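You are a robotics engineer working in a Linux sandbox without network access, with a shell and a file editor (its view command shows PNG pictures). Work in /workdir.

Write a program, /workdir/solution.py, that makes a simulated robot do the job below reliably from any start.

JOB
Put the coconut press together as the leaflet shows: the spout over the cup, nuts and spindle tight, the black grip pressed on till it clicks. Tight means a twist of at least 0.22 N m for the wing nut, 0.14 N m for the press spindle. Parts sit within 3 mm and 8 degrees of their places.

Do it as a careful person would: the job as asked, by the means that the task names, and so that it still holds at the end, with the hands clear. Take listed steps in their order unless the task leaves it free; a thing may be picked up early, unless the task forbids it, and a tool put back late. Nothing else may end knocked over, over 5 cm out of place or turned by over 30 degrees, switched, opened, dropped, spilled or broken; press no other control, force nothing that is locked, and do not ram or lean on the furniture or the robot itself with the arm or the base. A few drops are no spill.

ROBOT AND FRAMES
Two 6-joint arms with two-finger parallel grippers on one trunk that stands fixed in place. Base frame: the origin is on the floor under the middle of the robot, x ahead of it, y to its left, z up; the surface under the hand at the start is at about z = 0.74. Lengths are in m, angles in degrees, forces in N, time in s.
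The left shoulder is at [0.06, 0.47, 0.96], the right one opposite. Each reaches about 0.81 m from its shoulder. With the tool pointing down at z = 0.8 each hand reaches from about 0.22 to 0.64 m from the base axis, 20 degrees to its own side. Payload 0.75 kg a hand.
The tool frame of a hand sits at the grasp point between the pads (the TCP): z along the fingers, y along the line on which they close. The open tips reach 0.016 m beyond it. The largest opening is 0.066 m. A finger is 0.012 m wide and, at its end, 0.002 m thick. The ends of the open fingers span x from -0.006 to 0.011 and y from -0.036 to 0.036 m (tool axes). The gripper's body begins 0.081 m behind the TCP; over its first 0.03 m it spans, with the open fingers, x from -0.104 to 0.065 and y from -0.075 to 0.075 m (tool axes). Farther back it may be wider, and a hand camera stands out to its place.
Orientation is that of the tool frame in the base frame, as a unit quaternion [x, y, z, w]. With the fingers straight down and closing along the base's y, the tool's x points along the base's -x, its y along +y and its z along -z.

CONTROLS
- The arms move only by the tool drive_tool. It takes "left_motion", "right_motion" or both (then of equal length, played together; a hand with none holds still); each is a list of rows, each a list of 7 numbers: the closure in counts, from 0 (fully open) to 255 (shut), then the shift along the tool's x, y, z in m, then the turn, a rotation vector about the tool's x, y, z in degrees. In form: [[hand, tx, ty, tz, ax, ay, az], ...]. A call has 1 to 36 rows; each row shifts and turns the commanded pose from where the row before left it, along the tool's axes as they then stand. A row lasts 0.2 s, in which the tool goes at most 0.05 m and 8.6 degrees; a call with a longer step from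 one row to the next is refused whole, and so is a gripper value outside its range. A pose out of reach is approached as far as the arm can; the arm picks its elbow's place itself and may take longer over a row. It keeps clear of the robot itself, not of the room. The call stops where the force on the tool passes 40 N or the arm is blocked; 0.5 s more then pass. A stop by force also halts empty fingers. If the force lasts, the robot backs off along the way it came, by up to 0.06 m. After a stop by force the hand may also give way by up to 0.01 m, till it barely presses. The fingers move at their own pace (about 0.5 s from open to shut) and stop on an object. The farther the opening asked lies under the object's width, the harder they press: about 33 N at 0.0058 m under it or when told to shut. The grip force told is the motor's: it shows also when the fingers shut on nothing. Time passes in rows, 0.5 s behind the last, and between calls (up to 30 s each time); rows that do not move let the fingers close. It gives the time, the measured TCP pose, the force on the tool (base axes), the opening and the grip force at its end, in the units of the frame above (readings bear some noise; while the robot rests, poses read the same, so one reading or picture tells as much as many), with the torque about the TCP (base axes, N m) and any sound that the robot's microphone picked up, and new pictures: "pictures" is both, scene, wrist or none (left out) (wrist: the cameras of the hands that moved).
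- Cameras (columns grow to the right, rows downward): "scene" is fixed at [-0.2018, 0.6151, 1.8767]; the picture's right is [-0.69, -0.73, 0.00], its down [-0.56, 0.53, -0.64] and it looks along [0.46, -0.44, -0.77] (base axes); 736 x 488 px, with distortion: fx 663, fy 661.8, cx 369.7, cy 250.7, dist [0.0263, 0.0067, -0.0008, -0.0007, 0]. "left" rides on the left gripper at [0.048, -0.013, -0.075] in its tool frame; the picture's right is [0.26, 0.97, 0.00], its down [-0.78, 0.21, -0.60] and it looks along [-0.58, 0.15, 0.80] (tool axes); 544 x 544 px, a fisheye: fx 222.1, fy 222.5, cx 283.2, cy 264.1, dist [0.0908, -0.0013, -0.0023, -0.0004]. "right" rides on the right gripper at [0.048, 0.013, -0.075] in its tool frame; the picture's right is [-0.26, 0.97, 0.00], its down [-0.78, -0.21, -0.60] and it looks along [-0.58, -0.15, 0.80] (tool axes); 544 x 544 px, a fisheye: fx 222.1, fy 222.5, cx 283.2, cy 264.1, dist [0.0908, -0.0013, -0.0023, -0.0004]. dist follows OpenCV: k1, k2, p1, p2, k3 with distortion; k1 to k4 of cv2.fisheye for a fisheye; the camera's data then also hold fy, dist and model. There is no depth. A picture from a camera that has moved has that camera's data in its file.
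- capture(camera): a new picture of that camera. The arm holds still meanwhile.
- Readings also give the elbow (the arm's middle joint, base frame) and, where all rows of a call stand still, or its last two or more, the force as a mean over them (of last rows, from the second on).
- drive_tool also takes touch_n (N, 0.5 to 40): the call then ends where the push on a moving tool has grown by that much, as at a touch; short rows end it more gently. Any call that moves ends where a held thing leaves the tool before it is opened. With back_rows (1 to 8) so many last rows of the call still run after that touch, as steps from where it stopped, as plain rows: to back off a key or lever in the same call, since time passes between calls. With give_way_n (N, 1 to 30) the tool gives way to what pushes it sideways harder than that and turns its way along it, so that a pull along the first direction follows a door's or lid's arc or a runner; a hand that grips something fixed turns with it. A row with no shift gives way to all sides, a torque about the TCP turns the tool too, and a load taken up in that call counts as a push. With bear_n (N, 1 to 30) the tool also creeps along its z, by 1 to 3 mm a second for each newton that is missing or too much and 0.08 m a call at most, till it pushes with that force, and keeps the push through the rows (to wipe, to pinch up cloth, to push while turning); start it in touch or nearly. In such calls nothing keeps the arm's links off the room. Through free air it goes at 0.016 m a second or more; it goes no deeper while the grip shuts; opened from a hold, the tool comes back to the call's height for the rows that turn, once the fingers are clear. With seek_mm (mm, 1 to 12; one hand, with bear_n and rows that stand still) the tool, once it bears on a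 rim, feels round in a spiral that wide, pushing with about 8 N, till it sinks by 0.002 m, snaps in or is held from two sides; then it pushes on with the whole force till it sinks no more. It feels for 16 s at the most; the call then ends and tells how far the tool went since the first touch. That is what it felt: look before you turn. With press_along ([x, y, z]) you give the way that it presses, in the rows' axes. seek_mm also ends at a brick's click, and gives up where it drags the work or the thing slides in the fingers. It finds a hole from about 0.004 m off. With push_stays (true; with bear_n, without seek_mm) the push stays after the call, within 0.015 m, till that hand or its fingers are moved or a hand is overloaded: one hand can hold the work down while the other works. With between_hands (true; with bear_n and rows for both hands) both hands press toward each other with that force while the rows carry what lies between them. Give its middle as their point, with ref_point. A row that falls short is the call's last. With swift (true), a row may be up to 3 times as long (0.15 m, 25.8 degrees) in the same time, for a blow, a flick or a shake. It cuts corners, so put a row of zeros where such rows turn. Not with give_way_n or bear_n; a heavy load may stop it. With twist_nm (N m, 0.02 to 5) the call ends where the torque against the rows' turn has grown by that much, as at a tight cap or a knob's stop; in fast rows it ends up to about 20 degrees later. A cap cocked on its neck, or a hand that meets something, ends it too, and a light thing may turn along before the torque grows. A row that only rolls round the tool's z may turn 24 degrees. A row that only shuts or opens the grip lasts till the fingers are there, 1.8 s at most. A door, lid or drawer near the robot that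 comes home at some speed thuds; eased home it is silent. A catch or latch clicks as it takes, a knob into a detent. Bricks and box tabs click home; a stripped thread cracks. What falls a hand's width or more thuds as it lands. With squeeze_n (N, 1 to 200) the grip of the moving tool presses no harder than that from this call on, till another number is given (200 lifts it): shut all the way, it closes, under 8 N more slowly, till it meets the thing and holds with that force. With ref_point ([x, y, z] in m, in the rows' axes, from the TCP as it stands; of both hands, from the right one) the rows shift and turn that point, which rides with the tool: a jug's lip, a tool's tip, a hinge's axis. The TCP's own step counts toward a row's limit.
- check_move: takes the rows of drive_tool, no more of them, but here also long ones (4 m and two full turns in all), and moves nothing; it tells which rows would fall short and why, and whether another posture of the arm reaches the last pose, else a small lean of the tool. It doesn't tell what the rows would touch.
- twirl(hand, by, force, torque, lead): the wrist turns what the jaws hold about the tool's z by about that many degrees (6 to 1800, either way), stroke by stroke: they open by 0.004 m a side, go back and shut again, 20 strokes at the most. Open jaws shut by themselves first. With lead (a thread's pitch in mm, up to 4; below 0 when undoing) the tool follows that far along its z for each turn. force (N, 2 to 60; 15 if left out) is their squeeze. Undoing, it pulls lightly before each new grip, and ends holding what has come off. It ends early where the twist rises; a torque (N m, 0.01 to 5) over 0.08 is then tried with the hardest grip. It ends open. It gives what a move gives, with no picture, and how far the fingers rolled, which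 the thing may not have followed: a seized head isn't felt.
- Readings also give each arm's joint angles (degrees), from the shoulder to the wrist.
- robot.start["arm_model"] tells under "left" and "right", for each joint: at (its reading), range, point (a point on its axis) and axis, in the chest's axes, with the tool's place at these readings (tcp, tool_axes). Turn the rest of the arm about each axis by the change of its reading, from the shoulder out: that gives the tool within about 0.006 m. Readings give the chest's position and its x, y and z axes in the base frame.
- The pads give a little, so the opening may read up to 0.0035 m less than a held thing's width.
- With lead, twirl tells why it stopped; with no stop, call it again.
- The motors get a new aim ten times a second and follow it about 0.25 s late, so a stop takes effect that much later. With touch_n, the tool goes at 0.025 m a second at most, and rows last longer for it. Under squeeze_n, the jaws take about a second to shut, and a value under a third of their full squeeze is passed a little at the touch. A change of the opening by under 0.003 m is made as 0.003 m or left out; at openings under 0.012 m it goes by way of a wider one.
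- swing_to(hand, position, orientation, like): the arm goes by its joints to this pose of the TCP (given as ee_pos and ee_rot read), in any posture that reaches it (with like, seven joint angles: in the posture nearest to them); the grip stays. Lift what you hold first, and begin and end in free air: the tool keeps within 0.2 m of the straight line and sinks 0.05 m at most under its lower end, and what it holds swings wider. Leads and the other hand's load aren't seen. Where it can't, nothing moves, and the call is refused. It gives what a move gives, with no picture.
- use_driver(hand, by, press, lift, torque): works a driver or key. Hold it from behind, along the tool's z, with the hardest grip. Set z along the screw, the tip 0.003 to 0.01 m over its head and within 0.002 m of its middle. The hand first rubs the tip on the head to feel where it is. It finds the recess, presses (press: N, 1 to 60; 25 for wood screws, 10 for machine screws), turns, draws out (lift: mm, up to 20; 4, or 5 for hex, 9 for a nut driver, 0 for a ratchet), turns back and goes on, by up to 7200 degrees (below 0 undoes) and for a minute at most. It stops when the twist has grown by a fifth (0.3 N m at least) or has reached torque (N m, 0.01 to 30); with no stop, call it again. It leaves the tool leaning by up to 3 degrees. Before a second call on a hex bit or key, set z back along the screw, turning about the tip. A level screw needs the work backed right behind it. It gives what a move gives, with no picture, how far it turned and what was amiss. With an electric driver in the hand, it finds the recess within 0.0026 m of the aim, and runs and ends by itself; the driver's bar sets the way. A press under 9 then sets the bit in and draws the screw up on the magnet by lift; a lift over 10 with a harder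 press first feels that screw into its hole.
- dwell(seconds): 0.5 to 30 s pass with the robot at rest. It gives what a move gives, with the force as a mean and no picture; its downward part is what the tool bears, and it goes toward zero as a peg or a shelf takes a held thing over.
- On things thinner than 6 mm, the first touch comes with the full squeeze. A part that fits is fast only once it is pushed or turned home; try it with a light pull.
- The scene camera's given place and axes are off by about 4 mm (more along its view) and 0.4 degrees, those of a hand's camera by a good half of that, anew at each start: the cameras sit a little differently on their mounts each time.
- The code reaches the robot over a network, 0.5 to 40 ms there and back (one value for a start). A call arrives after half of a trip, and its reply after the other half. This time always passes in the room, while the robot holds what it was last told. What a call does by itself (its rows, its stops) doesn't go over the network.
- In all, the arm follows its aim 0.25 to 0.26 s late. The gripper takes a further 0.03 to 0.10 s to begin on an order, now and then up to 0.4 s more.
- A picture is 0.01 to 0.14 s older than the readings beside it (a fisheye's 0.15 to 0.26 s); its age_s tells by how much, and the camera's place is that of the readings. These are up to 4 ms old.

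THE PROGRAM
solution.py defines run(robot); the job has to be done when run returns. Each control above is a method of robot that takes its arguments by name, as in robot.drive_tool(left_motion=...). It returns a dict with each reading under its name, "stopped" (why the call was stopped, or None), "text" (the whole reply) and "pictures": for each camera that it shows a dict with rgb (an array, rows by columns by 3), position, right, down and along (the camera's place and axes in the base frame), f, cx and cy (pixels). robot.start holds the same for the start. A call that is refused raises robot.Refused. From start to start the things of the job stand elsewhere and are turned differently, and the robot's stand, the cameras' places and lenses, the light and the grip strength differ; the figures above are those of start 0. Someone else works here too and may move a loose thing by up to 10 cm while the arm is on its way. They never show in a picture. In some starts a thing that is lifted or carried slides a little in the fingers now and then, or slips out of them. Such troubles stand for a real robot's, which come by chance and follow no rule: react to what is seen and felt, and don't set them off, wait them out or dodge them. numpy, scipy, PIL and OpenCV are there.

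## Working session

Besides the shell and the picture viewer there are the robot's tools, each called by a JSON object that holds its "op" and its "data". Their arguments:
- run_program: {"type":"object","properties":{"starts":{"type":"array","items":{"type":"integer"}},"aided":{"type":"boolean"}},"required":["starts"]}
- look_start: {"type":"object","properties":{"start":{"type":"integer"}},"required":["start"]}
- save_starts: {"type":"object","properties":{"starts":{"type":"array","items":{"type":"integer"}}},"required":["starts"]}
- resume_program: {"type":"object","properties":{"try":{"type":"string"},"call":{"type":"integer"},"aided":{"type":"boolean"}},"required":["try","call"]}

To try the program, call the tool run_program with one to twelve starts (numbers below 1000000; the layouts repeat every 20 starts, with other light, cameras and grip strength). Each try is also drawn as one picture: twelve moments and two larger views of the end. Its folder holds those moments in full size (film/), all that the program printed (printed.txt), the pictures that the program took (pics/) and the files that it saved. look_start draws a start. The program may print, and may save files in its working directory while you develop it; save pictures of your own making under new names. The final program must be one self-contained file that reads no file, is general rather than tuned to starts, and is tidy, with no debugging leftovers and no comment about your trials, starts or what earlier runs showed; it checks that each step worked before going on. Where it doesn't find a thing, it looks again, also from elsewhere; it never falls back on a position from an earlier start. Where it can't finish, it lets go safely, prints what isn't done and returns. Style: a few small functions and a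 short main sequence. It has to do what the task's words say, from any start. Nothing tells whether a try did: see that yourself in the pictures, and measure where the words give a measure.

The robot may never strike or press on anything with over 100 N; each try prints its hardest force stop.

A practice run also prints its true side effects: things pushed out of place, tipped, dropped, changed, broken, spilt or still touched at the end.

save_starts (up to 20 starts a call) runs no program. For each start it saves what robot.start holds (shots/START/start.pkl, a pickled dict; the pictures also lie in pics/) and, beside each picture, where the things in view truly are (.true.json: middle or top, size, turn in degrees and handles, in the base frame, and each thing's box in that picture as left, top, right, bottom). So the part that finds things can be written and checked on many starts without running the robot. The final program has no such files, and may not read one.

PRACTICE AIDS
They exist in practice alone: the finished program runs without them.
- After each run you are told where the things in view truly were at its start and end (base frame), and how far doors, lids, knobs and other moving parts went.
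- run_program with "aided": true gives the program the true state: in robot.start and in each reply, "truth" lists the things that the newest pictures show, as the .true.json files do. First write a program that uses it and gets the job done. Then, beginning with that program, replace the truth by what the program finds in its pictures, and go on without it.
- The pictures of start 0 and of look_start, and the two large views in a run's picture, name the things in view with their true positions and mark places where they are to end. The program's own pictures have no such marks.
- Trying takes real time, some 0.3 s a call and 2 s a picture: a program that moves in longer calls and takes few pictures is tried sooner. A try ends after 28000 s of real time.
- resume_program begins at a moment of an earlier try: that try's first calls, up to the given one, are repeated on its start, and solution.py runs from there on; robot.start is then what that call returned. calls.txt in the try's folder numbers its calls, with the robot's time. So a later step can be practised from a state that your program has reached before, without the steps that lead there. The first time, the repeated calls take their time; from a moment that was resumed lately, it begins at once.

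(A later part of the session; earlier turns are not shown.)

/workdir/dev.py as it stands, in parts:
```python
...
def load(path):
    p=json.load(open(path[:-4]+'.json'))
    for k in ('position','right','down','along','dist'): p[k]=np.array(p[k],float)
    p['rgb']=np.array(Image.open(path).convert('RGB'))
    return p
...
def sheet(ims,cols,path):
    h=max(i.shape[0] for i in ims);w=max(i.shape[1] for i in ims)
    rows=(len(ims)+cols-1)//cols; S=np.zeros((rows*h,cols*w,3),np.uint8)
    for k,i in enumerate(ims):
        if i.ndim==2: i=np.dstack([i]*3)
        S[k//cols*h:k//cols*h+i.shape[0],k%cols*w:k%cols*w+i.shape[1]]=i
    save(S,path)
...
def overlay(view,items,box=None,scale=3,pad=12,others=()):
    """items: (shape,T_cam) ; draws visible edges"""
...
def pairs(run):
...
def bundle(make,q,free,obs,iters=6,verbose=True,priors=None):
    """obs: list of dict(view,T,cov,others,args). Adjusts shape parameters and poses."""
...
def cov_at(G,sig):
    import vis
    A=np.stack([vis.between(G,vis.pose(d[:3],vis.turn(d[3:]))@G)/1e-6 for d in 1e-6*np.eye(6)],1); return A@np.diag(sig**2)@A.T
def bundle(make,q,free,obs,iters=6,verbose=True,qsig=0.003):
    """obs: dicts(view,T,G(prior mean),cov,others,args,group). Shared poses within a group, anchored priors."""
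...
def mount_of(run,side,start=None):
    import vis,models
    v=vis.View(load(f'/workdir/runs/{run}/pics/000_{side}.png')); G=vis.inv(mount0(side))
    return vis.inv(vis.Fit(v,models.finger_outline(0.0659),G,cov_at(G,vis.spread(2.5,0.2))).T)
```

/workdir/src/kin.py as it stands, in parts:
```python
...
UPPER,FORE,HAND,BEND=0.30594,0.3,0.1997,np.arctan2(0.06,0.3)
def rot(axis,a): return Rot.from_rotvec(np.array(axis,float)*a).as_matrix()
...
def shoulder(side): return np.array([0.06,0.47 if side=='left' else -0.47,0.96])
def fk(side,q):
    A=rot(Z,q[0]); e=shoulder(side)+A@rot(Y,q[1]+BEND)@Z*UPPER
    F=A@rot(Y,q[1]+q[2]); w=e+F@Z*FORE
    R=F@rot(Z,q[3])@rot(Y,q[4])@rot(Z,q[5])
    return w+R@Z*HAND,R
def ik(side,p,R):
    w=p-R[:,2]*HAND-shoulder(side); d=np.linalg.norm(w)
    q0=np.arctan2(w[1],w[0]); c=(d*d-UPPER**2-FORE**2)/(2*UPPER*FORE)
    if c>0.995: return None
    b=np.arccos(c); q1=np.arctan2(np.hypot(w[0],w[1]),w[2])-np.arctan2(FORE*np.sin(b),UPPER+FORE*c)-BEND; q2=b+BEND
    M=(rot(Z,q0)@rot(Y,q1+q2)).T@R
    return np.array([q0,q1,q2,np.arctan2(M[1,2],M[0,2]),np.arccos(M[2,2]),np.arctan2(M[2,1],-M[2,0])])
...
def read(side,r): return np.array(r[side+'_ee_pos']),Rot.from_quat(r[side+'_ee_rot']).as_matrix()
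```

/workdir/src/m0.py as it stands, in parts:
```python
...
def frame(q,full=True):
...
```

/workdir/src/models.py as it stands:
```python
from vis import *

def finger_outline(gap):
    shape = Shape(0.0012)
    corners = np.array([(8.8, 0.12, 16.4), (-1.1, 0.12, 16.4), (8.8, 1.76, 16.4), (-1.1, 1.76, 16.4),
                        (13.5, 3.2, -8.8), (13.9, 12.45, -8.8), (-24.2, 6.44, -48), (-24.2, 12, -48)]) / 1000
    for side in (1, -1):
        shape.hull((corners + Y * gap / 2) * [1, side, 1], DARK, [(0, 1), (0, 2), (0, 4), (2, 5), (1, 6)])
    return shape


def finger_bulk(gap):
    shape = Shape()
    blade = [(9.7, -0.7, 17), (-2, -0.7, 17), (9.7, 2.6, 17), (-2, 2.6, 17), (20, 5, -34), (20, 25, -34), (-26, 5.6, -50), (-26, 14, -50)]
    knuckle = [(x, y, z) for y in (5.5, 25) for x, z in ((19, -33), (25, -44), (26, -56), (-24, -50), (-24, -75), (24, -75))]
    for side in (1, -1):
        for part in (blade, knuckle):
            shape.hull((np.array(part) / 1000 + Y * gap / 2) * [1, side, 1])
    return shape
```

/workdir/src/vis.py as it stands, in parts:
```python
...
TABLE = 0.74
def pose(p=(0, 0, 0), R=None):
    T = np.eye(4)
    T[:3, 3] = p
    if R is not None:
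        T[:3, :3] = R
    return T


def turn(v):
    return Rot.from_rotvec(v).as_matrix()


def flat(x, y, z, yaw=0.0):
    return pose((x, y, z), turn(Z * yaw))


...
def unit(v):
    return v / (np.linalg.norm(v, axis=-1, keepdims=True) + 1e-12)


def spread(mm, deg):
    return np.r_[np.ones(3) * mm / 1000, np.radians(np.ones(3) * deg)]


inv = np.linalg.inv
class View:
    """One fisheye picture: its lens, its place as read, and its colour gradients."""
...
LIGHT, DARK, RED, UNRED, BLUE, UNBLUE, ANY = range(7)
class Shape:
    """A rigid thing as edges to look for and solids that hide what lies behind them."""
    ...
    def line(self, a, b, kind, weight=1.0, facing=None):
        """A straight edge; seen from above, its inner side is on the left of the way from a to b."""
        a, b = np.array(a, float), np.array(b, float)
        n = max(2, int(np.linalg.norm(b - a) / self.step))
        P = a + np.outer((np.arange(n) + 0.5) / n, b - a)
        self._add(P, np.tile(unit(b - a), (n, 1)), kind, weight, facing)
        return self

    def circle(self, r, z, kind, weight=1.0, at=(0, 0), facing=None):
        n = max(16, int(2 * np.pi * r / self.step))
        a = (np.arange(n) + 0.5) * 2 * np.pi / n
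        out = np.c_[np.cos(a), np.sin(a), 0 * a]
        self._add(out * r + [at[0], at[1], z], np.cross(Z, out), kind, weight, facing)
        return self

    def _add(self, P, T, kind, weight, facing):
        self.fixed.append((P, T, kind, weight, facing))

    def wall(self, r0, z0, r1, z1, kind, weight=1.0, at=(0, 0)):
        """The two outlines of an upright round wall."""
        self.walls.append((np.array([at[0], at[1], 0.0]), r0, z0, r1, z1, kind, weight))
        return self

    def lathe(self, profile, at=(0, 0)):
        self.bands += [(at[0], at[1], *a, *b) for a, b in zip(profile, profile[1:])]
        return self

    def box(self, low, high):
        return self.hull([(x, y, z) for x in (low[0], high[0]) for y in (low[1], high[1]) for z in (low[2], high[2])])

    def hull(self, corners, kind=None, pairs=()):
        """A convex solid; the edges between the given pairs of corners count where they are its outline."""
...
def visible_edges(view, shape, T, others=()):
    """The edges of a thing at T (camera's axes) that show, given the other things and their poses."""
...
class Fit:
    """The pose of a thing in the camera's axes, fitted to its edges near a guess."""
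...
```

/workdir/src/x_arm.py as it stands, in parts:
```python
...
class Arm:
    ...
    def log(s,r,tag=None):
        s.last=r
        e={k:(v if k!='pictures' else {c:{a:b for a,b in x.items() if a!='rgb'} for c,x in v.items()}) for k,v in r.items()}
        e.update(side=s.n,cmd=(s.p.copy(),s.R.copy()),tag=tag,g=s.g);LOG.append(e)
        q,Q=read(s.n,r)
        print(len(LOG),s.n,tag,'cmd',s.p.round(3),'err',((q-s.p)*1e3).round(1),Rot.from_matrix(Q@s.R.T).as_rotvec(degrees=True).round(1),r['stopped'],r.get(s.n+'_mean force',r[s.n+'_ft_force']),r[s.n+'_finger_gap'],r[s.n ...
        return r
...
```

View /workdir/tmp/a.png

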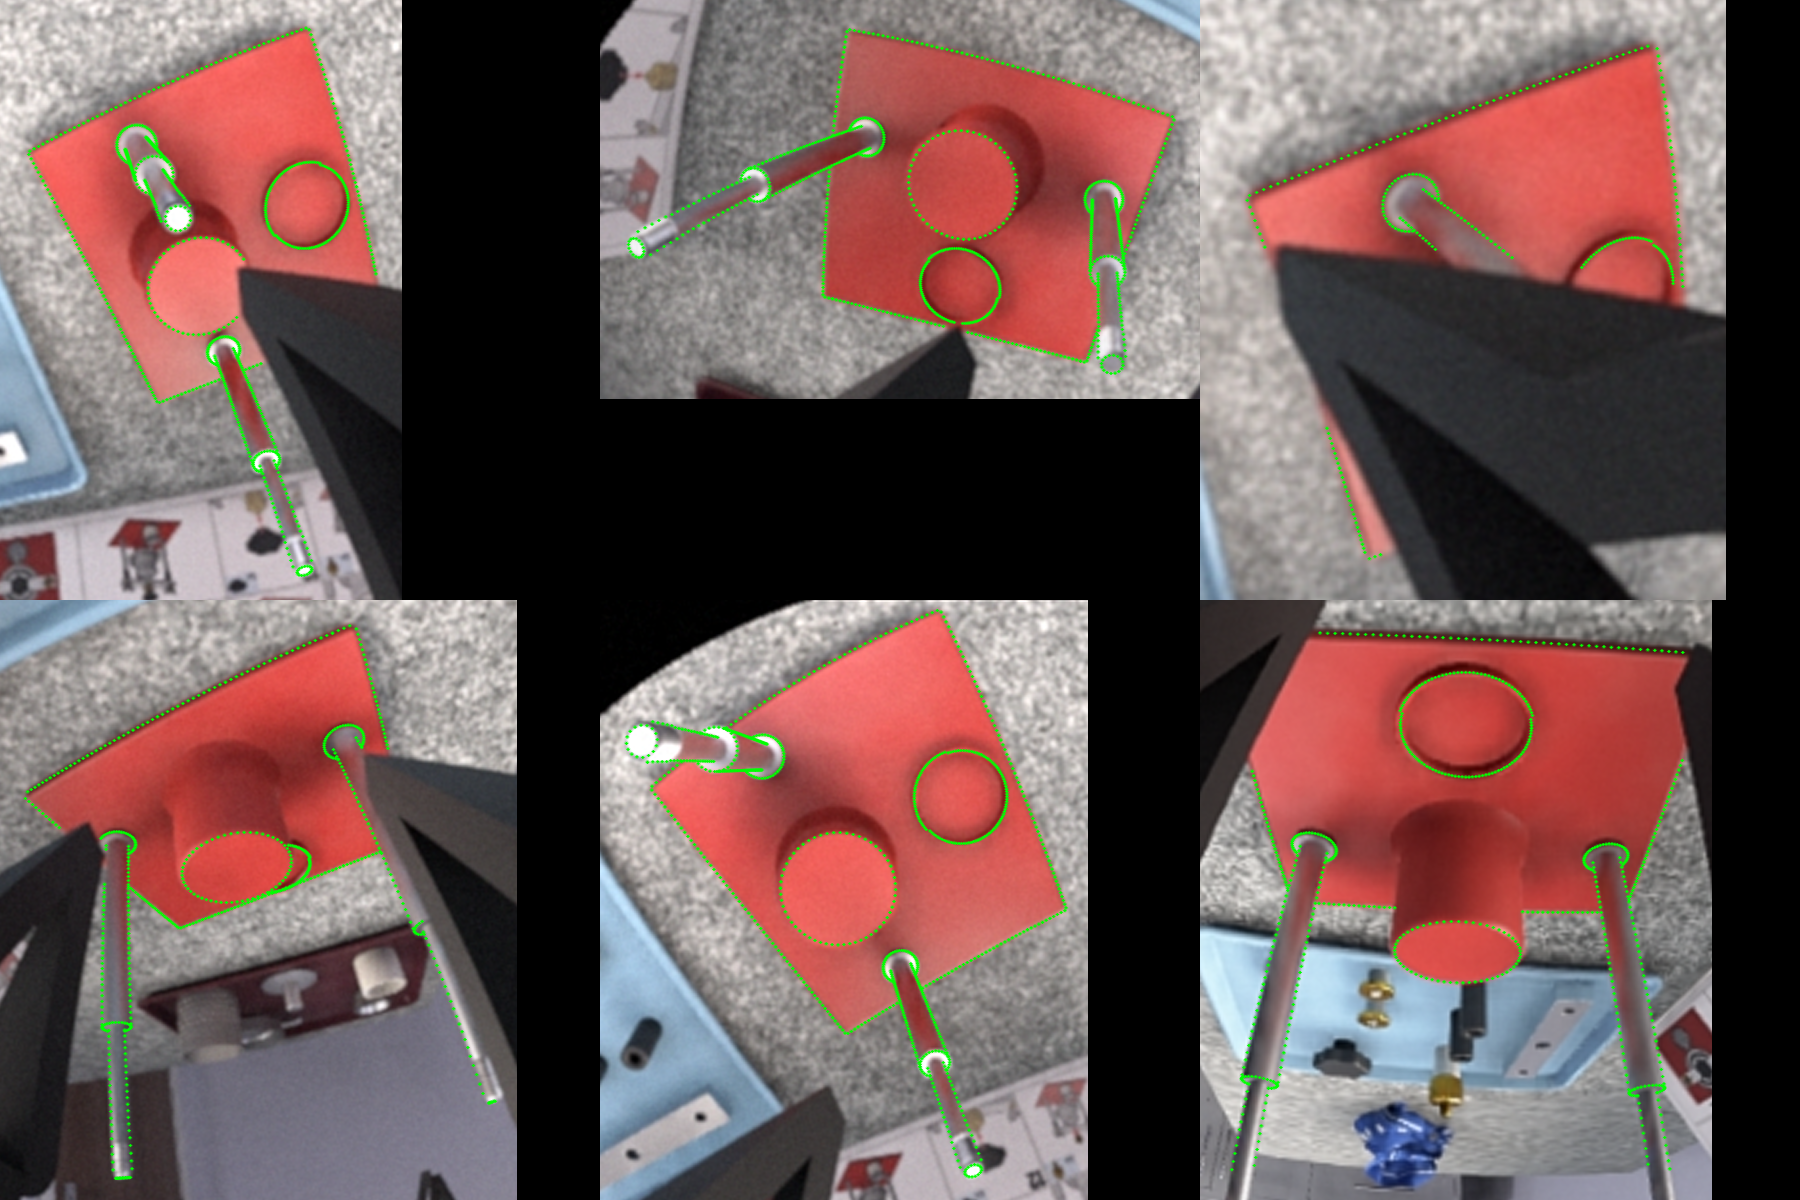

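View /workdir/tmp/a.png

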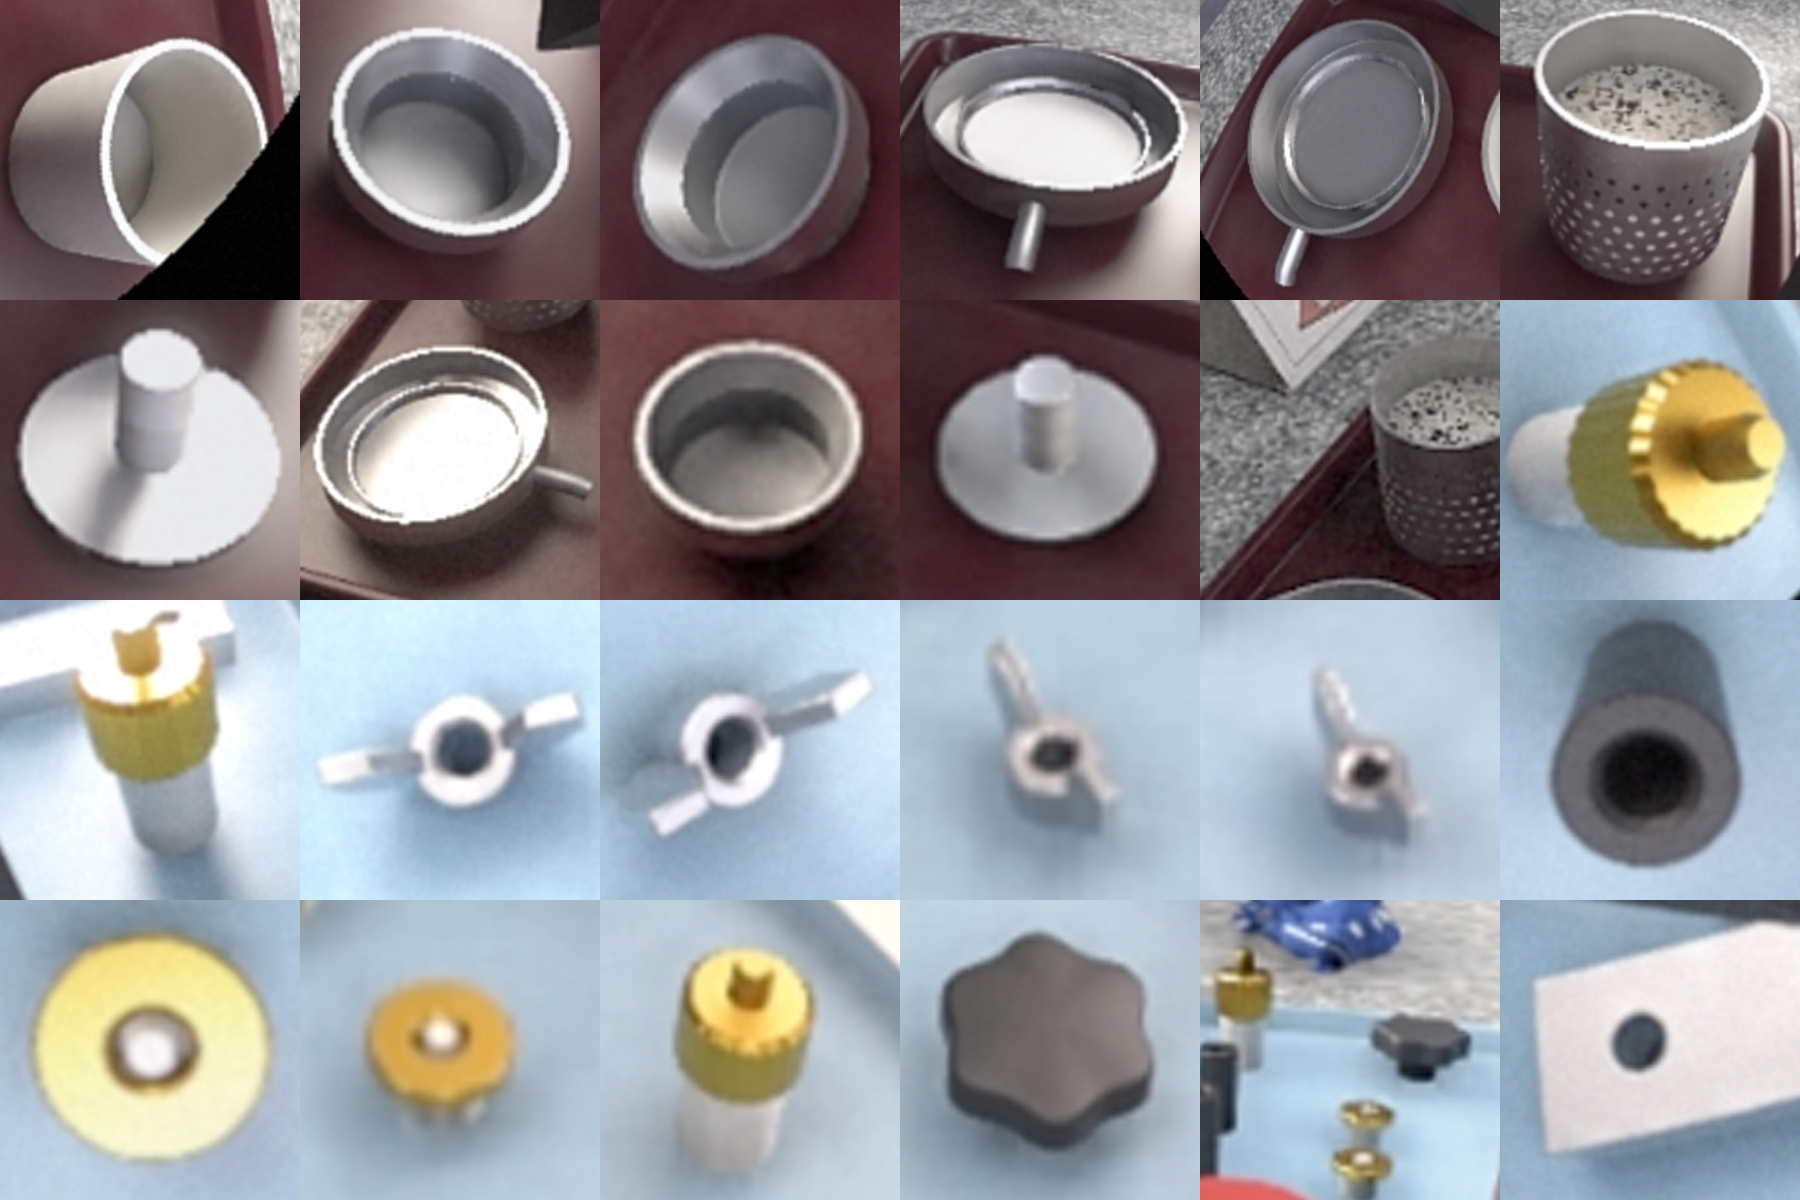

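```bash
cd /workdir; cat > src/m1.py <<'EOF'
from vis import *
TP=dict(a=0.132,b=0.167,c=0.022,z=0.014,rho=0.003)
def tray(q,kind):
    s=Shape(0.005); a,b,c=q['a'],q['b'],q['c']; P=[];T=[]
    for k in range(4):
        R=turn(Z*k*np.pi/2); u,v=(a,b) if k%2==0 else (b,a); n=58 if k%2==0 else 44
        t=(np.arange(n)+0.5)/n*2-1; ang=(np.arange(7)+0.5)/7*np.pi/2
        P+=[np.c_[u+0*t,t*(v-c),q['z']+0*t]@R.T,np.c_[u-c+c*np.cos(ang),v-c+c*np.sin(ang),q['z']+0*ang]@R.T]
        T+=[np.tile(Y,(n,1))@R.T,np.c_[-np.sin(ang),np.cos(ang),0*ang]@R.T]
    s.tubes.append((np.vstack(P),np.vstack(T),q['rho'],kind,1)); return s
def mm(**k): return {a:b/1000 for a,b in k.items()}
Q={};F={}
def part(**k):
    def f(fn): Q[fn.__name__]=mm(**k);F[fn.__name__]=fn;return fn
    return f
@part(r=24.5,ri=22,h=42,rb=24.5,f=3)
def cup(q):
    return Shape(0.002).circle(q['r'],q['h'],LIGHT).circle(q['ri'],q['h'],DARK).wall(q['rb'],0,q['r'],q['h'],ANY).circle(q['rb'],0.001,ANY).circle(q['ri'],q['f'],ANY,0.5).lathe([(q['rb'],0),(q['r'],q['h']),(q['ri'],q['h']),(q['ri'],q['f']),(0,q['f'])])
@part(r=27,ri=25,h=24,rc=19,zc=12,f=2)
def strainer(q):
    return Shape(0.002).circle(q['r'],q['h'],LIGHT).circle(q['ri'],q['h'],DARK).circle(q['rc'],q['zc'],DARK).circle(q['rc'],q['f'],LIGHT,0.5).lathe([(0.021,0),(0.021,q['zc']),(q['r'],q['h']),(q['ri'],q['h']),(q['rc'],q['zc']),(q['rc'],q['f']),(0,q['f'])])
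@part(r=52.5,ri=50.8,h=28,rr=38,zr=14,rb=48,zb=8,sw=4,sz=12,sl=78,se=9)
def pan(q):
    s=Shape(0.003).circle(q['r'],q['h'],LIGHT).circle(q['ri'],q['h'],DARK).circle(q['rr'],q['zr'],ANY,0.5).circle(q['rb'],q['zb'],ANY,0.5).lathe([(0,q['zb']),(q['rb'],q['zb']),(q['r'],q['h']),(q['ri'],q['h']),(q['rb']-0.002,q['zb']+0.002),(0,q['zb']+0.002)])
    t=np.linspace(0,1,12)[:,None];P=np.array([0,-0.053,q['sz']])*(1-t)+np.array([0,-q['sl']+0.002,q['se']])*t
    for sg in (1,-1): s.tubes.append((P,np.tile(-Y*sg,(12,1)),q['sw'],ANY,1))
    s.line([-0.0025,-q['sl'],q['se']+0.002],[0.0025,-q['sl'],q['se']+0.002],ANY)
    return s
@part(r=36.5,ri=34.5,h=70,f=48)
def basket(q):
    return Shape(0.003).circle(q['r'],q['h'],LIGHT).circle(q['ri'],q['h'],DARK).wall(q['r'],0,q['r'],q['h'],ANY,0.5).circle(q['r'],0.0,ANY,0.5).circle(q['ri'],q['f'],ANY,0.5).lathe([(q['r'],0),(q['r'],q['h']),(q['ri'],q['h']),(q['ri'],q['f']),(0,q['f'])])
@part(r=32,t=5,rs=8,h=38)
def plunger(q):
    s=Shape(0.002).circle(q['r'],q['t'],LIGHT).circle(q['rs'],q['h'],ANY).wall(q['rs'],q['t'],q['rs'],q['h'],ANY).circle(q['rs'],q['t'],ANY)
    return s.lathe([(q['r'],0),(q['r'],q['t']),(q['rs'],q['t']),(q['rs'],q['h']),(0,q['h'])])
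@part(r=10,h=40,ri=4.8,zi=38.5)
def spacer(q):
    return Shape(0.0015).circle(q['r'],q['h'],ANY).circle(q['ri'],q['zi'],DARK).wall(q['r'],0,q['r'],q['h'],DARK).circle(q['r'],0,DARK).lathe([(q['r'],0),(q['r'],q['h']),(0.006,q['h']),(q['ri'],q['zi'])])
@part(l=94,w=15,h=14,x=75.5,r=5,rc=6)
def bar(q):
    s=Shape(0.003);c=np.array([[-1,-1],[1,-1],[1,1],[-1,1],[-1,-1]])*[q['l'],q['w']]
    for a,b in zip(c,c[1:]): s.line([*a,q['h']],[*b,q['h']],ANY)
    s.step=0.0015
    for x,r in ((-q['x'],q['r']),(0,q['rc']),(q['x'],q['r'])): s.circle(r,q['h'],DARK,at=(x,0))
    s.step=0.003
    return s.box([-q['l'],-q['w'],0],[q['l'],q['w'],q['h']])
@part(r=13.5,h=4,ri=5)
def washer(q):
    return Shape(0.0015).circle(q['r'],q['h'],UNBLUE,facing=-1).circle(q['r'],0.0,UNBLUE,facing=1).circle(q['ri'],q['h'],BLUE,facing=-1).lathe([(q['r'],0),(q['r'],q['h']),(q['ri'],q['h'])])
@part(r=7.5,h=10,ri=4,rb=9,w=1.7,x1=13,x2=20,z1=22,z2=22,x0=6)
def nut(q):
    s=Shape(0.001).circle(q['r'],q['h'],LIGHT).circle(q['ri'],q['h'],DARK).lathe([(q['rb'],0),(q['r'],q['h']),(q['ri'],q['h'])])
    for g in (1,-1):
        c=np.array([(q['x0'],-q['w'],q['h']),(q['x1'],-q['w'],q['z1']),(q['x2'],-q['w'],q['z2']),(q['x2'],q['w'],q['z2']),(q['x1'],q['w'],q['z1']),(q['x0'],q['w'],q['h'])])*[g,g,1]
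        for a,b in zip(c,c[1:]): s.line(a,b,ANY)
        s.hull(np.vstack([c,np.array([(0.008,q['w'],0.002),(0.008,-q['w'],0.002),(q['x2'],q['w'],0.014),(q['x2'],-q['w'],0.014)])*[g,g,1]]))
    return s
@part(r=14.8,z0=29,z1=47,rs=4.5,h=60,rt=3.3,rc=13.5,zc=48)
def spindle(q):
    s=Shape(0.0015).circle(q['r'],q['z1'],UNBLUE,facing=-1).circle(q['r'],q['z0'],UNBLUE,facing=1).wall(q['r'],q['z0'],q['r'],q['z1'],UNBLUE).circle(q['rt'],q['h'],ANY).wall(q['rs'],q['zc'],q['rs'],q['h']-0.002,ANY).circle(q['rs'],q['zc'],ANY).circle(q['rc'],q['zc'],ANY,0.5,facing=1)
    return s.lathe([(q['r'],q['z0']),(q['r'],q['z1']),(q['rc'],q['zc']),(q['rs'],q['zc']),(q['rs'],q['h']-0.0015),(q['rt'],q['h']),(0,q['h'])])
@part(r=22.5,a=2.5,z1=27,z0=17,b=0,c=0.0)
def grip(q):
    s=Shape(0.002);t=(np.arange(78)+0.5)/78*2*np.pi
    def at(t,z): r=q['r']+q['a']*np.cos(6*t)+q['c']*np.sin(6*t)+q['b']*np.cos(12*t);return np.c_[r*np.cos(t),r*np.sin(t),z+0*t]
    for z,f in ((q['z1'],-1),(q['z0'],1)): s._add(at(t,z),unit(at(t+1e-4,z)-at(t,z)),DARK,1,f)
    return s.lathe([(0.01,0),(0.01,q['z0']),(0.02,q['z0']),(0.02,q['z1']),(0,q['z1'])])
EOF
cat > tmp/t2.py <<'EOF'
from dev import *
from vis import *
from m1 import *
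from models import *
from kin import read,joints
np.set_printoptions(suppress=True,precision=2,linewidth=200)
E=pairs('002_start0'); d='runs/002_start0/pics/'
M={s:mount_of('002_start0',s) for s in ['left','right']}
W={'left':flat(0.446,0.316,TABLE,np.radians(-87)),'right':flat(0.455,-0.318,TABLE,np.radians(-87))};out=[]
for side,kind in (('left',RED),('right',BLUE)):
    obs=[]
    for k,e in E.items():
        if side not in k or int(k[:3])>36: continue
        v=View(load(d+k+'.png'));G=inv(pose(*read(side,e))@M[side])@W[side]
        oth=[(finger_bulk(0.0659),inv(M[side]))]
        Fi=Fit(v,tray(TP,kind),G,cov_at(G,spread(6,2.5)),oth)
        obs.append(dict(view=v,T=Fi.T,G=G,cov=cov_at(G,spread(6,2.5)),others=oth,k=k,e=e,side=side,args=(kind,)))
    q=bundle(tray,TP,['b','c','rho'],obs,10)
    for o in obs:
        Tt=W[side]@inv(o['T'])@inv(M[side]);Tr=pose(*read(side,o['e']))
        print(o['k'],round(o['score'],2),(Tt[:3,3]-Tr[:3,3])*1e3,Rot.from_matrix(Tt[:3,:3]@Tr[:3,:3].T).as_rotvec(degrees=True))
        out.append((o['k'],side,W[side]@inv(o['T']),o['e']))
pickle.dump(out,open('tmp/true2.pkl','wb'))
EOF
python3 - < tmp/t2.py
```

```text
score 0.568 b=166.88~0.36 c=17.82~0.82 rho=2.24~0.90
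002_left 0.65 [-0.52 -2.69 -0.2 ] [-0.78 -2.17  0.26]
005_left 0.64 [ 0.21 -3.69 -0.59] [-0.7  -2.11  0.17]
006_left 0.56 [ 0.19 -4.6   0.42] [-1.73 -1.68  0.12]
007_left 0.57 [ 0.82 -3.05 -0.67] [-0.66 -2.09  0.09]
009_left 0.5 [ 0.19 -2.84 -0.44] [ 0.48 -1.72  0.5 ]
010_left 0.54 [-0.01 -2.46 -0.12] [ 0.34 -1.88  0.47]
011_left 0.66 [-0.93 -3.02 -1.7 ] [-0.36 -2.19  0.24]
013_left 0.54 [ 0.55 -4.03 -1.11] [-0.77 -1.96  0.31]
014_left 0.51 [ 0.44 -4.15 -1.08] [-0.9  -1.9   0.24]
018_left 0.52 [-2.75 -7.81  1.21] [-1.93 -1.38 -0.63]
score 0.667 b=166.75~0.29 c=17.71~0.66 rho=3.62~0.66
003_right 0.68 [ 0.83 -1.24  0.32] [-0.64  1.98 -0.6 ]
020_right 0.68 [ 0.59 -2.81  0.46] [-0.49  2.04 -0.75]
022_right 0.64 [ 1.5  -6.13  0.92] [-0.74  1.85 -1.04]
023_right 0.57 [ 1.68 -6.45  2.21] [-0.19  1.86 -1.03]
024_right 0.63 [ 0.89 -3.45  1.03] [-0.61  2.1  -0.74]
026_right 0.69 [ 0.64 -1.2   0.81] [-0.46  2.13 -0.75]
027_right 0.72 [ 0.96 -0.92  0.79] [-0.49  2.23 -0.79]
028_right 0.64 [ 1.14 -2.01  0.68] [ 0.09  2.12 -0.7 ]
029_right 0.62 [ 0.42 -0.79  1.42] [-0.45  1.86 -0.72]
031_right 0.63 [-2.57 -3.26 -0.14] [ 0.06  1.07 -0.15]
033_right 0.72 [ -1.15  -8.96 -12.78] [-3.53  3.05 -0.14]
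035_right 0.72 [-3.31 -5.92 -2.68] [-1.93  1.61  0.12]
036_right 0.74 [ 0.62 -6.86 -3.79] [-1.94  1.79 -0.22]
```

```bash
cd /workdir; cat > tmp/t3.py <<'EOF'
from dev import *
from vis import *
from kin import *
np.set_printoptions(suppress=True,precision=2,linewidth=200)
def basis(side,T):
    q=ik(side,T[:3,3],T[:3,:3]);p=T[:3,3];cols=[]
    for j in range(6):
        d=q.copy();d[j]+=1e-6;a,A=fk(side,q);b,B=fk(side,d);cols.append(np.r_[b-a,Rot.from_matrix(B@A.T).as_rotvec()]/1e-6)
    J=np.array(cols).T
    t4=T[:3,2]@np.array([np.cos(q[0]),np.sin(q[0]),0]);t2=np.sin(q[1]+q[2])+0.5*t4;t1=np.sin(q[1]+BEND)+0.6*t2
    G=np.c_[J[:,1]*t1,J[:,2]*t2,J[:,4]*t4]
    r=p-shoulder(side)
    Bs=np.c_[np.r_[np.eye(3),np.zeros((3,3))],np.array([np.r_[np.cross(a,r),a] for a in (X,Y)]).T]
    return np.c_[J,G,Bs]
for side in ['right','left']:
  for name,sig in [('offsets',[2]*6+[1e-3]*3+[1e-3]*5),('+grav',[2]*6+[1]*3+[1e-3]*5),('+base',[2]*6+[1]*3+[2,2,2,.3,.3])]:
    A=[];y=[];w=[];ks=[]
    for st,(f,c) in enumerate([('true3',[0.437,-0.037,0.74]),('true2',[0.45,0.316 if side=='left' else -0.318,0.74])]):
        for k,s,C,e in pickle.load(open(f'tmp/{f}.pkl','rb')):
            if s!=side or k[:3] in ('033','035','036','031','018','176'): continue
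            Tr=pose(*read(s,e));Tt=C@inv(mount_of('003_start0',s))
            if ik(s,Tr[:3,3],Tr[:3,:3]) is None: continue
            S=np.zeros((6,6));r=Tr[:3,3]-c;S[:,3*st:3*st+3]=np.c_[np.r_[X,0,0,0],np.r_[Y,0,0,0],np.r_[np.cross(Z,r),Z]]
            A.append(np.c_[basis(s,Tr),S]);y.append(np.r_[Tt[:3,3]-Tr[:3,3],Rot.from_matrix(Tt[:3,:3]@Tr[:3,:3].T).as_rotvec()]);w.append(1/spread(0.5,0.15)/(1+st));ks.append(k)
    A=np.vstack(A);y=np.concatenate(y);w=np.concatenate(w);u=np.r_[[np.pi/180]*9,[1e-3]*3,[np.pi/180]*2,[1e-3,1e-3,np.pi/180]*2];s=np.r_[sig,[.4,.4,.3]*2]*u
    x=np.linalg.solve((A*w[:,None]**2).T@A+np.diag(1/s**2),(A*w[:,None]**2).T@y);R=(y-A@x).reshape(-1,6)/spread(1,1)
    print(side,name,x/u,'\n   rms',R.std(0))
  if side=='right': print('\n'.join(f'{k} {r}' for k,r in list(zip(ks,R))[12:]))
EOF
python3 - < tmp/t3.py
```

```text
right offsets [-0.7   0.73 -1.24  0.36  2.71  0.55 -0.   -0.   -0.    0.    0.    0.   -0.   -0.    0.96  0.03  0.77  1.55  1.26  0.65] 
   rms [0.75 1.19 0.95 0.17 0.16 0.1 ]
right +grav [-0.7   1.34 -1.78  0.37  2.75  0.52 -0.48  0.5  -0.3   0.    0.    0.   -0.   -0.    0.91 -0.03  0.75  1.26  1.16  0.65] 
   rms [0.74 1.25 0.77 0.17 0.18 0.1 ]
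right +base [-0.18  0.41  0.07  0.57  2.11  0.56 -0.17  0.01  0.04  7.7  -0.99  1.26 -0.05 -0.24 -0.   -0.55  0.3   0.31  0.51  0.23] 
   rms [0.34 0.69 0.52 0.18 0.16 0.09]
149_right [-0.1   0.09 -0.16 -0.05 -0.12 -0.  ]
150_right [-0.38  0.36 -0.19 -0.03 -0.08  0.04]
151_right [-0.92 -0.13 -1.   -0.03 -0.26  0.08]
152_right [ 0.09 -0.54  0.32  0.06 -0.04 -0.07]
154_right [ 0.48 -0.38 -0.77  0.02  0.17 -0.08]
155_right [ 0.19 -0.6  -1.03 -0.18  0.17  0.08]
156_right [ 0.18 -0.85  0.69  0.1   0.09  0.1 ]
157_right [ 0.07  0.84  0.18 -0.04 -0.    0.04]
158_right [ 0.41  0.1   0.23 -0.05  0.12 -0.24]
003_right [ 0.2   1.52 -0.31 -0.16 -0.25  0.  ]
020_right [-0.03  0.38 -0.06  0.01 -0.17  0.  ]
022_right [ 0.38 -0.83  0.49  0.26 -0.19 -0.12]
023_right [ 0.71 -1.76  1.57  0.66 -0.22 -0.16]
024_right [ 0.09  0.3   0.12  0.01 -0.02  0.03]
026_right [-0.07  1.19 -0.49 -0.21 -0.04 -0.04]
027_right [ 0.27  1.36 -0.71 -0.25  0.06 -0.11]
028_right [ 0.5  -0.35 -0.53  0.13 -0.09  0.09]
029_right [-0.12  1.34  0.56 -0.29 -0.38  0.14]
left offsets [-0.66 -1.09  1.59  0.21 -2.61 -0.24  0.   -0.   -0.   -0.    0.   -0.   -0.    0.   -0.98  0.26  0.81  0.02  0.62  0.71] 
   rms [1.21 0.68 1.72 0.36 0.17 0.13]
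left +grav [-0.66 -1.91  2.12  0.21 -2.63 -0.25  0.67 -0.52 -0.33 -0.    0.   -0.   -0.    0.   -0.98  0.25  0.8   0.17  0.56  0.71] 
   rms [1.25 0.72 1.42 0.33 0.16 0.12]
left +base [-0.81 -1.02  0.22  0.64 -1.77 -0.79  0.32 -0.33 -0.13 -4.79  3.26 -2.11 -0.15  0.52 -0.35 -0.07  0.46  0.16  0.2   0.53] 
   rms [0.56 0.41 0.81 0.27 0.14 0.15]
```

```bash
cd /workdir
cat > tmp/t4.py <<'EOF'
from dev import *
from vis import *
from m1 import *
from models import *
np.set_printoptions(suppress=True,precision=2,linewidth=200)
T2=pickle.load(open('tmp/true2.pkl','rb'));T3=pickle.load(open('tmp/true3.pkl','rb'))
M={s:mount_of('002_start0',s) for s in ['left','right']}
V=[(View(load(f'runs/002_start0/pics/{k}.png')),s,C,k) for k,s,C,e in T2 if k[:3] not in('033','035','036')]+[(View(load(f'runs/003_start0/pics/{k}.png')),s,C,k) for k,s,C,e in T3 if k[:3] in('154','155')]
P=dict(cup=[(.344,.246,.743)],strainer=[(.349,.362,.743)],pan=[(.529,.3717,.743)],basket=[(.549,.249,.743)],plunger=[(.447,.248,.743)],spacer=[(.486,-.232,.743),(.488,-.287,.743)],bar=[(.565,-.313,.743)],washer=[(.416,-.235,.755),(.418,-.29,.755)],nut=[(.341,-.243,.743),(.344,-.315,.743)],spindle=[(.492,-.377,.746)],grip=[(.398,-.391,.743)])
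fixed=dict(cup='h',strainer='h',pan='h',basket='h',plunger='h',spacer='h',bar='h',washer='h',nut='z2',spindle='h',grip='')
ims=[];out={}
for n in P:
    obs=[]
    for v,s,C,k in V:
        for p in P[n]:
            if (s=='left')!=(p[1]>0): continue
            if n=='strainer' and k[:3]=='018': p=(.352,.309,.743)
            elif n=='strainer' and int(k[:3])>11: continue
            G=inv(C)@flat(*p,np.radians(-87));oth=[(finger_bulk(0.0659),inv(M[s]))]
            sh=F[n](Q[n]); a=len(visible_edges(v,sh,G,oth)[0]); b=len(visible_edges(v,sh,G)[0])
            if a<20 or a<0.8*b or np.linalg.norm(G[:3,3])>0.27: continue
            cov=np.r_[0.002,0.002,0.001,np.radians([0.4,0.4,1 if n!='grip' else 2])]
            obs.append(dict(view=v,G=G,T=Fit(v,sh,G,cov,oth).T,cov=cov,others=oth,k=k))
    print(n,len(obs),end=' ');q=out[n]=bundle(F[n],Q[n],[k for k in Q[n] if k!=fixed[n]],obs,12)
    obs.sort(key=lambda o:np.linalg.norm(o['T'][:3,3]))
    ims+=[cv2.rotate(overlay(o['view'],[(F[n](q),o['T'])],scale=290,pad=6,others=o['others']),cv2.ROTATE_180) for o in (obs[0],obs[min(2,len(obs)-1)])]
sheet(ims,6,'tmp/a.png');pickle.dump(out,open('tmp/parts.pkl','wb'))
EOF
python3 - < tmp/t4.py; cd src; python3 -c "
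from kin import *
L=pickle.load(open('../runs/003_start0/log.pkl','rb'))
np.set_printoptions(suppress=True,linewidth=200,precision=1)
S=[e for e in L if e['tag'] and e['tag'][0]=='stair'];p0=S[17]['cmd'][0];A=rot(Z,np.arctan2(p0[1]+.47,p0[0]-.06))
for j in range(5):
  for c,ax in ([(1,'tan')] if j in(0,3) else [(0,'rad'),(2,'z')]):
    print(j,ax,'cmd ',np.array([((e['cmd'][0]-p0)@A)[c] for e in S[18*j:18*j+18]])*1e3);print(j,ax,'read',np.array([((read('right',e)[0]-p0)@A)[c] for e in S[18*j:18*j+18]])*1e3)
"
```

```text
cup 6 score 0.843 r=24.63~0.08 ri=22.33~0.08 rb=24.31~0.12 f=2.83~0.35
strainer 4 score 0.734 r=26.48~0.10 ri=24.30~0.10 rc=19.43~0.10 zc=15.59~0.22 f=2.97~0.37
pan 4 score 0.694 r=51.88~0.18 ri=49.57~0.18 rr=38.32~0.18 zr=12.71~0.44 rb=51.46~0.38 zb=10.34~0.67 sw=3.53~0.09 sz=14.57~1.09 sl=76.60~0.60 se=11.76~0.78
basket 3 score 0.734 r=35.69~0.18 ri=33.29~0.17 f=47.83~0.30
plunger 7 score 0.865 r=32.09~0.10 t=6.09~0.34 rs=8.52~0.05
spacer 16 score 0.743 r=9.32~0.02 ri=4.63~0.04 zi=39.42~0.09
bar 4 score 0.907 l=93.96~0.34 w=15.10~0.07 x=75.11~0.29 r=4.65~0.06 rc=6.55~0.09
washer 15 score 0.797 r=12.47~0.03 ri=4.17~0.05
nut 12 score 0.637 r=8.32~0.04 h=11.68~0.20 ri=4.42~0.04 rb=9.00~3.00 w=1.72~0.03 x1=10.55~0.22 x2=19.41~0.09 z1=21.60~0.36 x0=6.24~0.20
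spindle 7 score 0.682 r=14.64~0.06 z0=28.10~0.20 z1=47.05~0.24 rs=4.78~0.05 rt=3.44~0.06 rc=13.22~0.10 zc=49.34~0.16
grip 6 score 0.798 r=24.57~0.17 a=-1.89~0.03 z1=26.48~0.98 z0=15.77~1.05 b=0.02~0.03 c=-0.04~0.17
0 tan cmd  [16.4 13.1  9.8  6.6  3.3  0.  -3.3 -6.6 -7.4 -8.2 -9.  -5.7 -2.5  0.8  4.1  4.9  5.7  0. ]
0 tan read [16.1 14.9 11.2  7.3  4.7  1.6 -1.8 -5.5 -5.7 -7.2 -7.5 -7.4 -3.  -0.7  2.3  3.3  4.2  1.6]
1 rad cmd  [ 1.1  0.9  0.7  0.5  0.3  0.  -0.3 -0.6 -0.7 -0.8 -0.9 -0.5 -0.2  0.1  0.3  0.4  0.5  0. ]
1 rad read [ 1.1  0.3  0.4  0.2  0.1  0.3  0.3  0.3 -0.2 -0.2 -0.1  0.5  0.5  0.2  0.7 -0.5 -0.4 -0.5]
1 z cmd  [-16.4 -13.1  -9.9  -6.6  -3.3   0.    3.3   6.6   7.4   8.2   9.    5.7   2.5  -0.8  -4.1  -4.9  -5.7   0. ]
1 z read [-11.8 -11.8 -11.8 -11.3 -10.9 -10.2  -5.   -3.3  -2.6  -2.2  -1.   -1.2  -1.2  -1.4  -2.9  -3.4  -3.4  -3.2]
2 rad cmd  [-7.7 -6.1 -4.5 -3.  -1.5  0.   1.5  3.   3.3  3.7  4.1  2.6  1.1 -0.4 -1.9 -2.3 -2.6  0. ]
2 rad read [-6.5 -6.6 -5.6 -2.5 -2.  -0.7  1.1  2.3  2.4  3.5  3.6  3.   1.5  1.2 -0.9 -0.9 -1.2 -0.4]
2 z cmd  [-10.3  -8.3  -6.2  -4.2  -2.1   0.    2.1   4.2   4.7   5.3   5.8   3.7   1.6  -0.5  -2.6  -3.1  -3.6   0. ]
2 z read [-12.4 -12.3 -10.4  -6.6  -3.6  -3.3  -0.6   1.8   2.    3.6   3.8   2.3  -0.3  -1.3  -3.2  -3.2  -3.6  -2. ]
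3 tan cmd  [ 7.   5.6  4.2  2.8  1.4  0.  -1.4 -2.8 -3.1 -3.5 -3.8 -2.4 -1.   0.3  1.7  2.1  2.4  0. ]
3 tan read [ 5.9  5.8  4.2  4.1  2.4  0.4 -1.6 -1.7 -3.3 -3.3 -3.3 -2.4 -2.4  0.4  1.3  1.3  1.3  1.3]
4 rad cmd  [-7.  -5.6 -4.2 -2.8 -1.4  0.   1.4  2.8  3.1  3.5  3.8  2.4  1.  -0.3 -1.7 -2.1 -2.4  0. ]
4 rad read [-5.6 -5.5 -5.2 -3.3 -1.6 -1.5  0.2  2.3  2.4  2.5  2.7  2.7  2.4  1.   0.6  0.5 -1.9  0. ]
4 z cmd  [0.1 0.1 0.  0.  0.  0.  0.  0.  0.  0.  0.  0.  0.  0.  0.  0.  0.  0. ]
4 z read [-1.5 -1.5 -0.9 -0.8 -0.9 -0.9 -0.8 -0.8 -0.7 -0.7 -0.6 -0.5 -0.5 -0.5 -0.6 -0.7 -0.5 -0.6]
```

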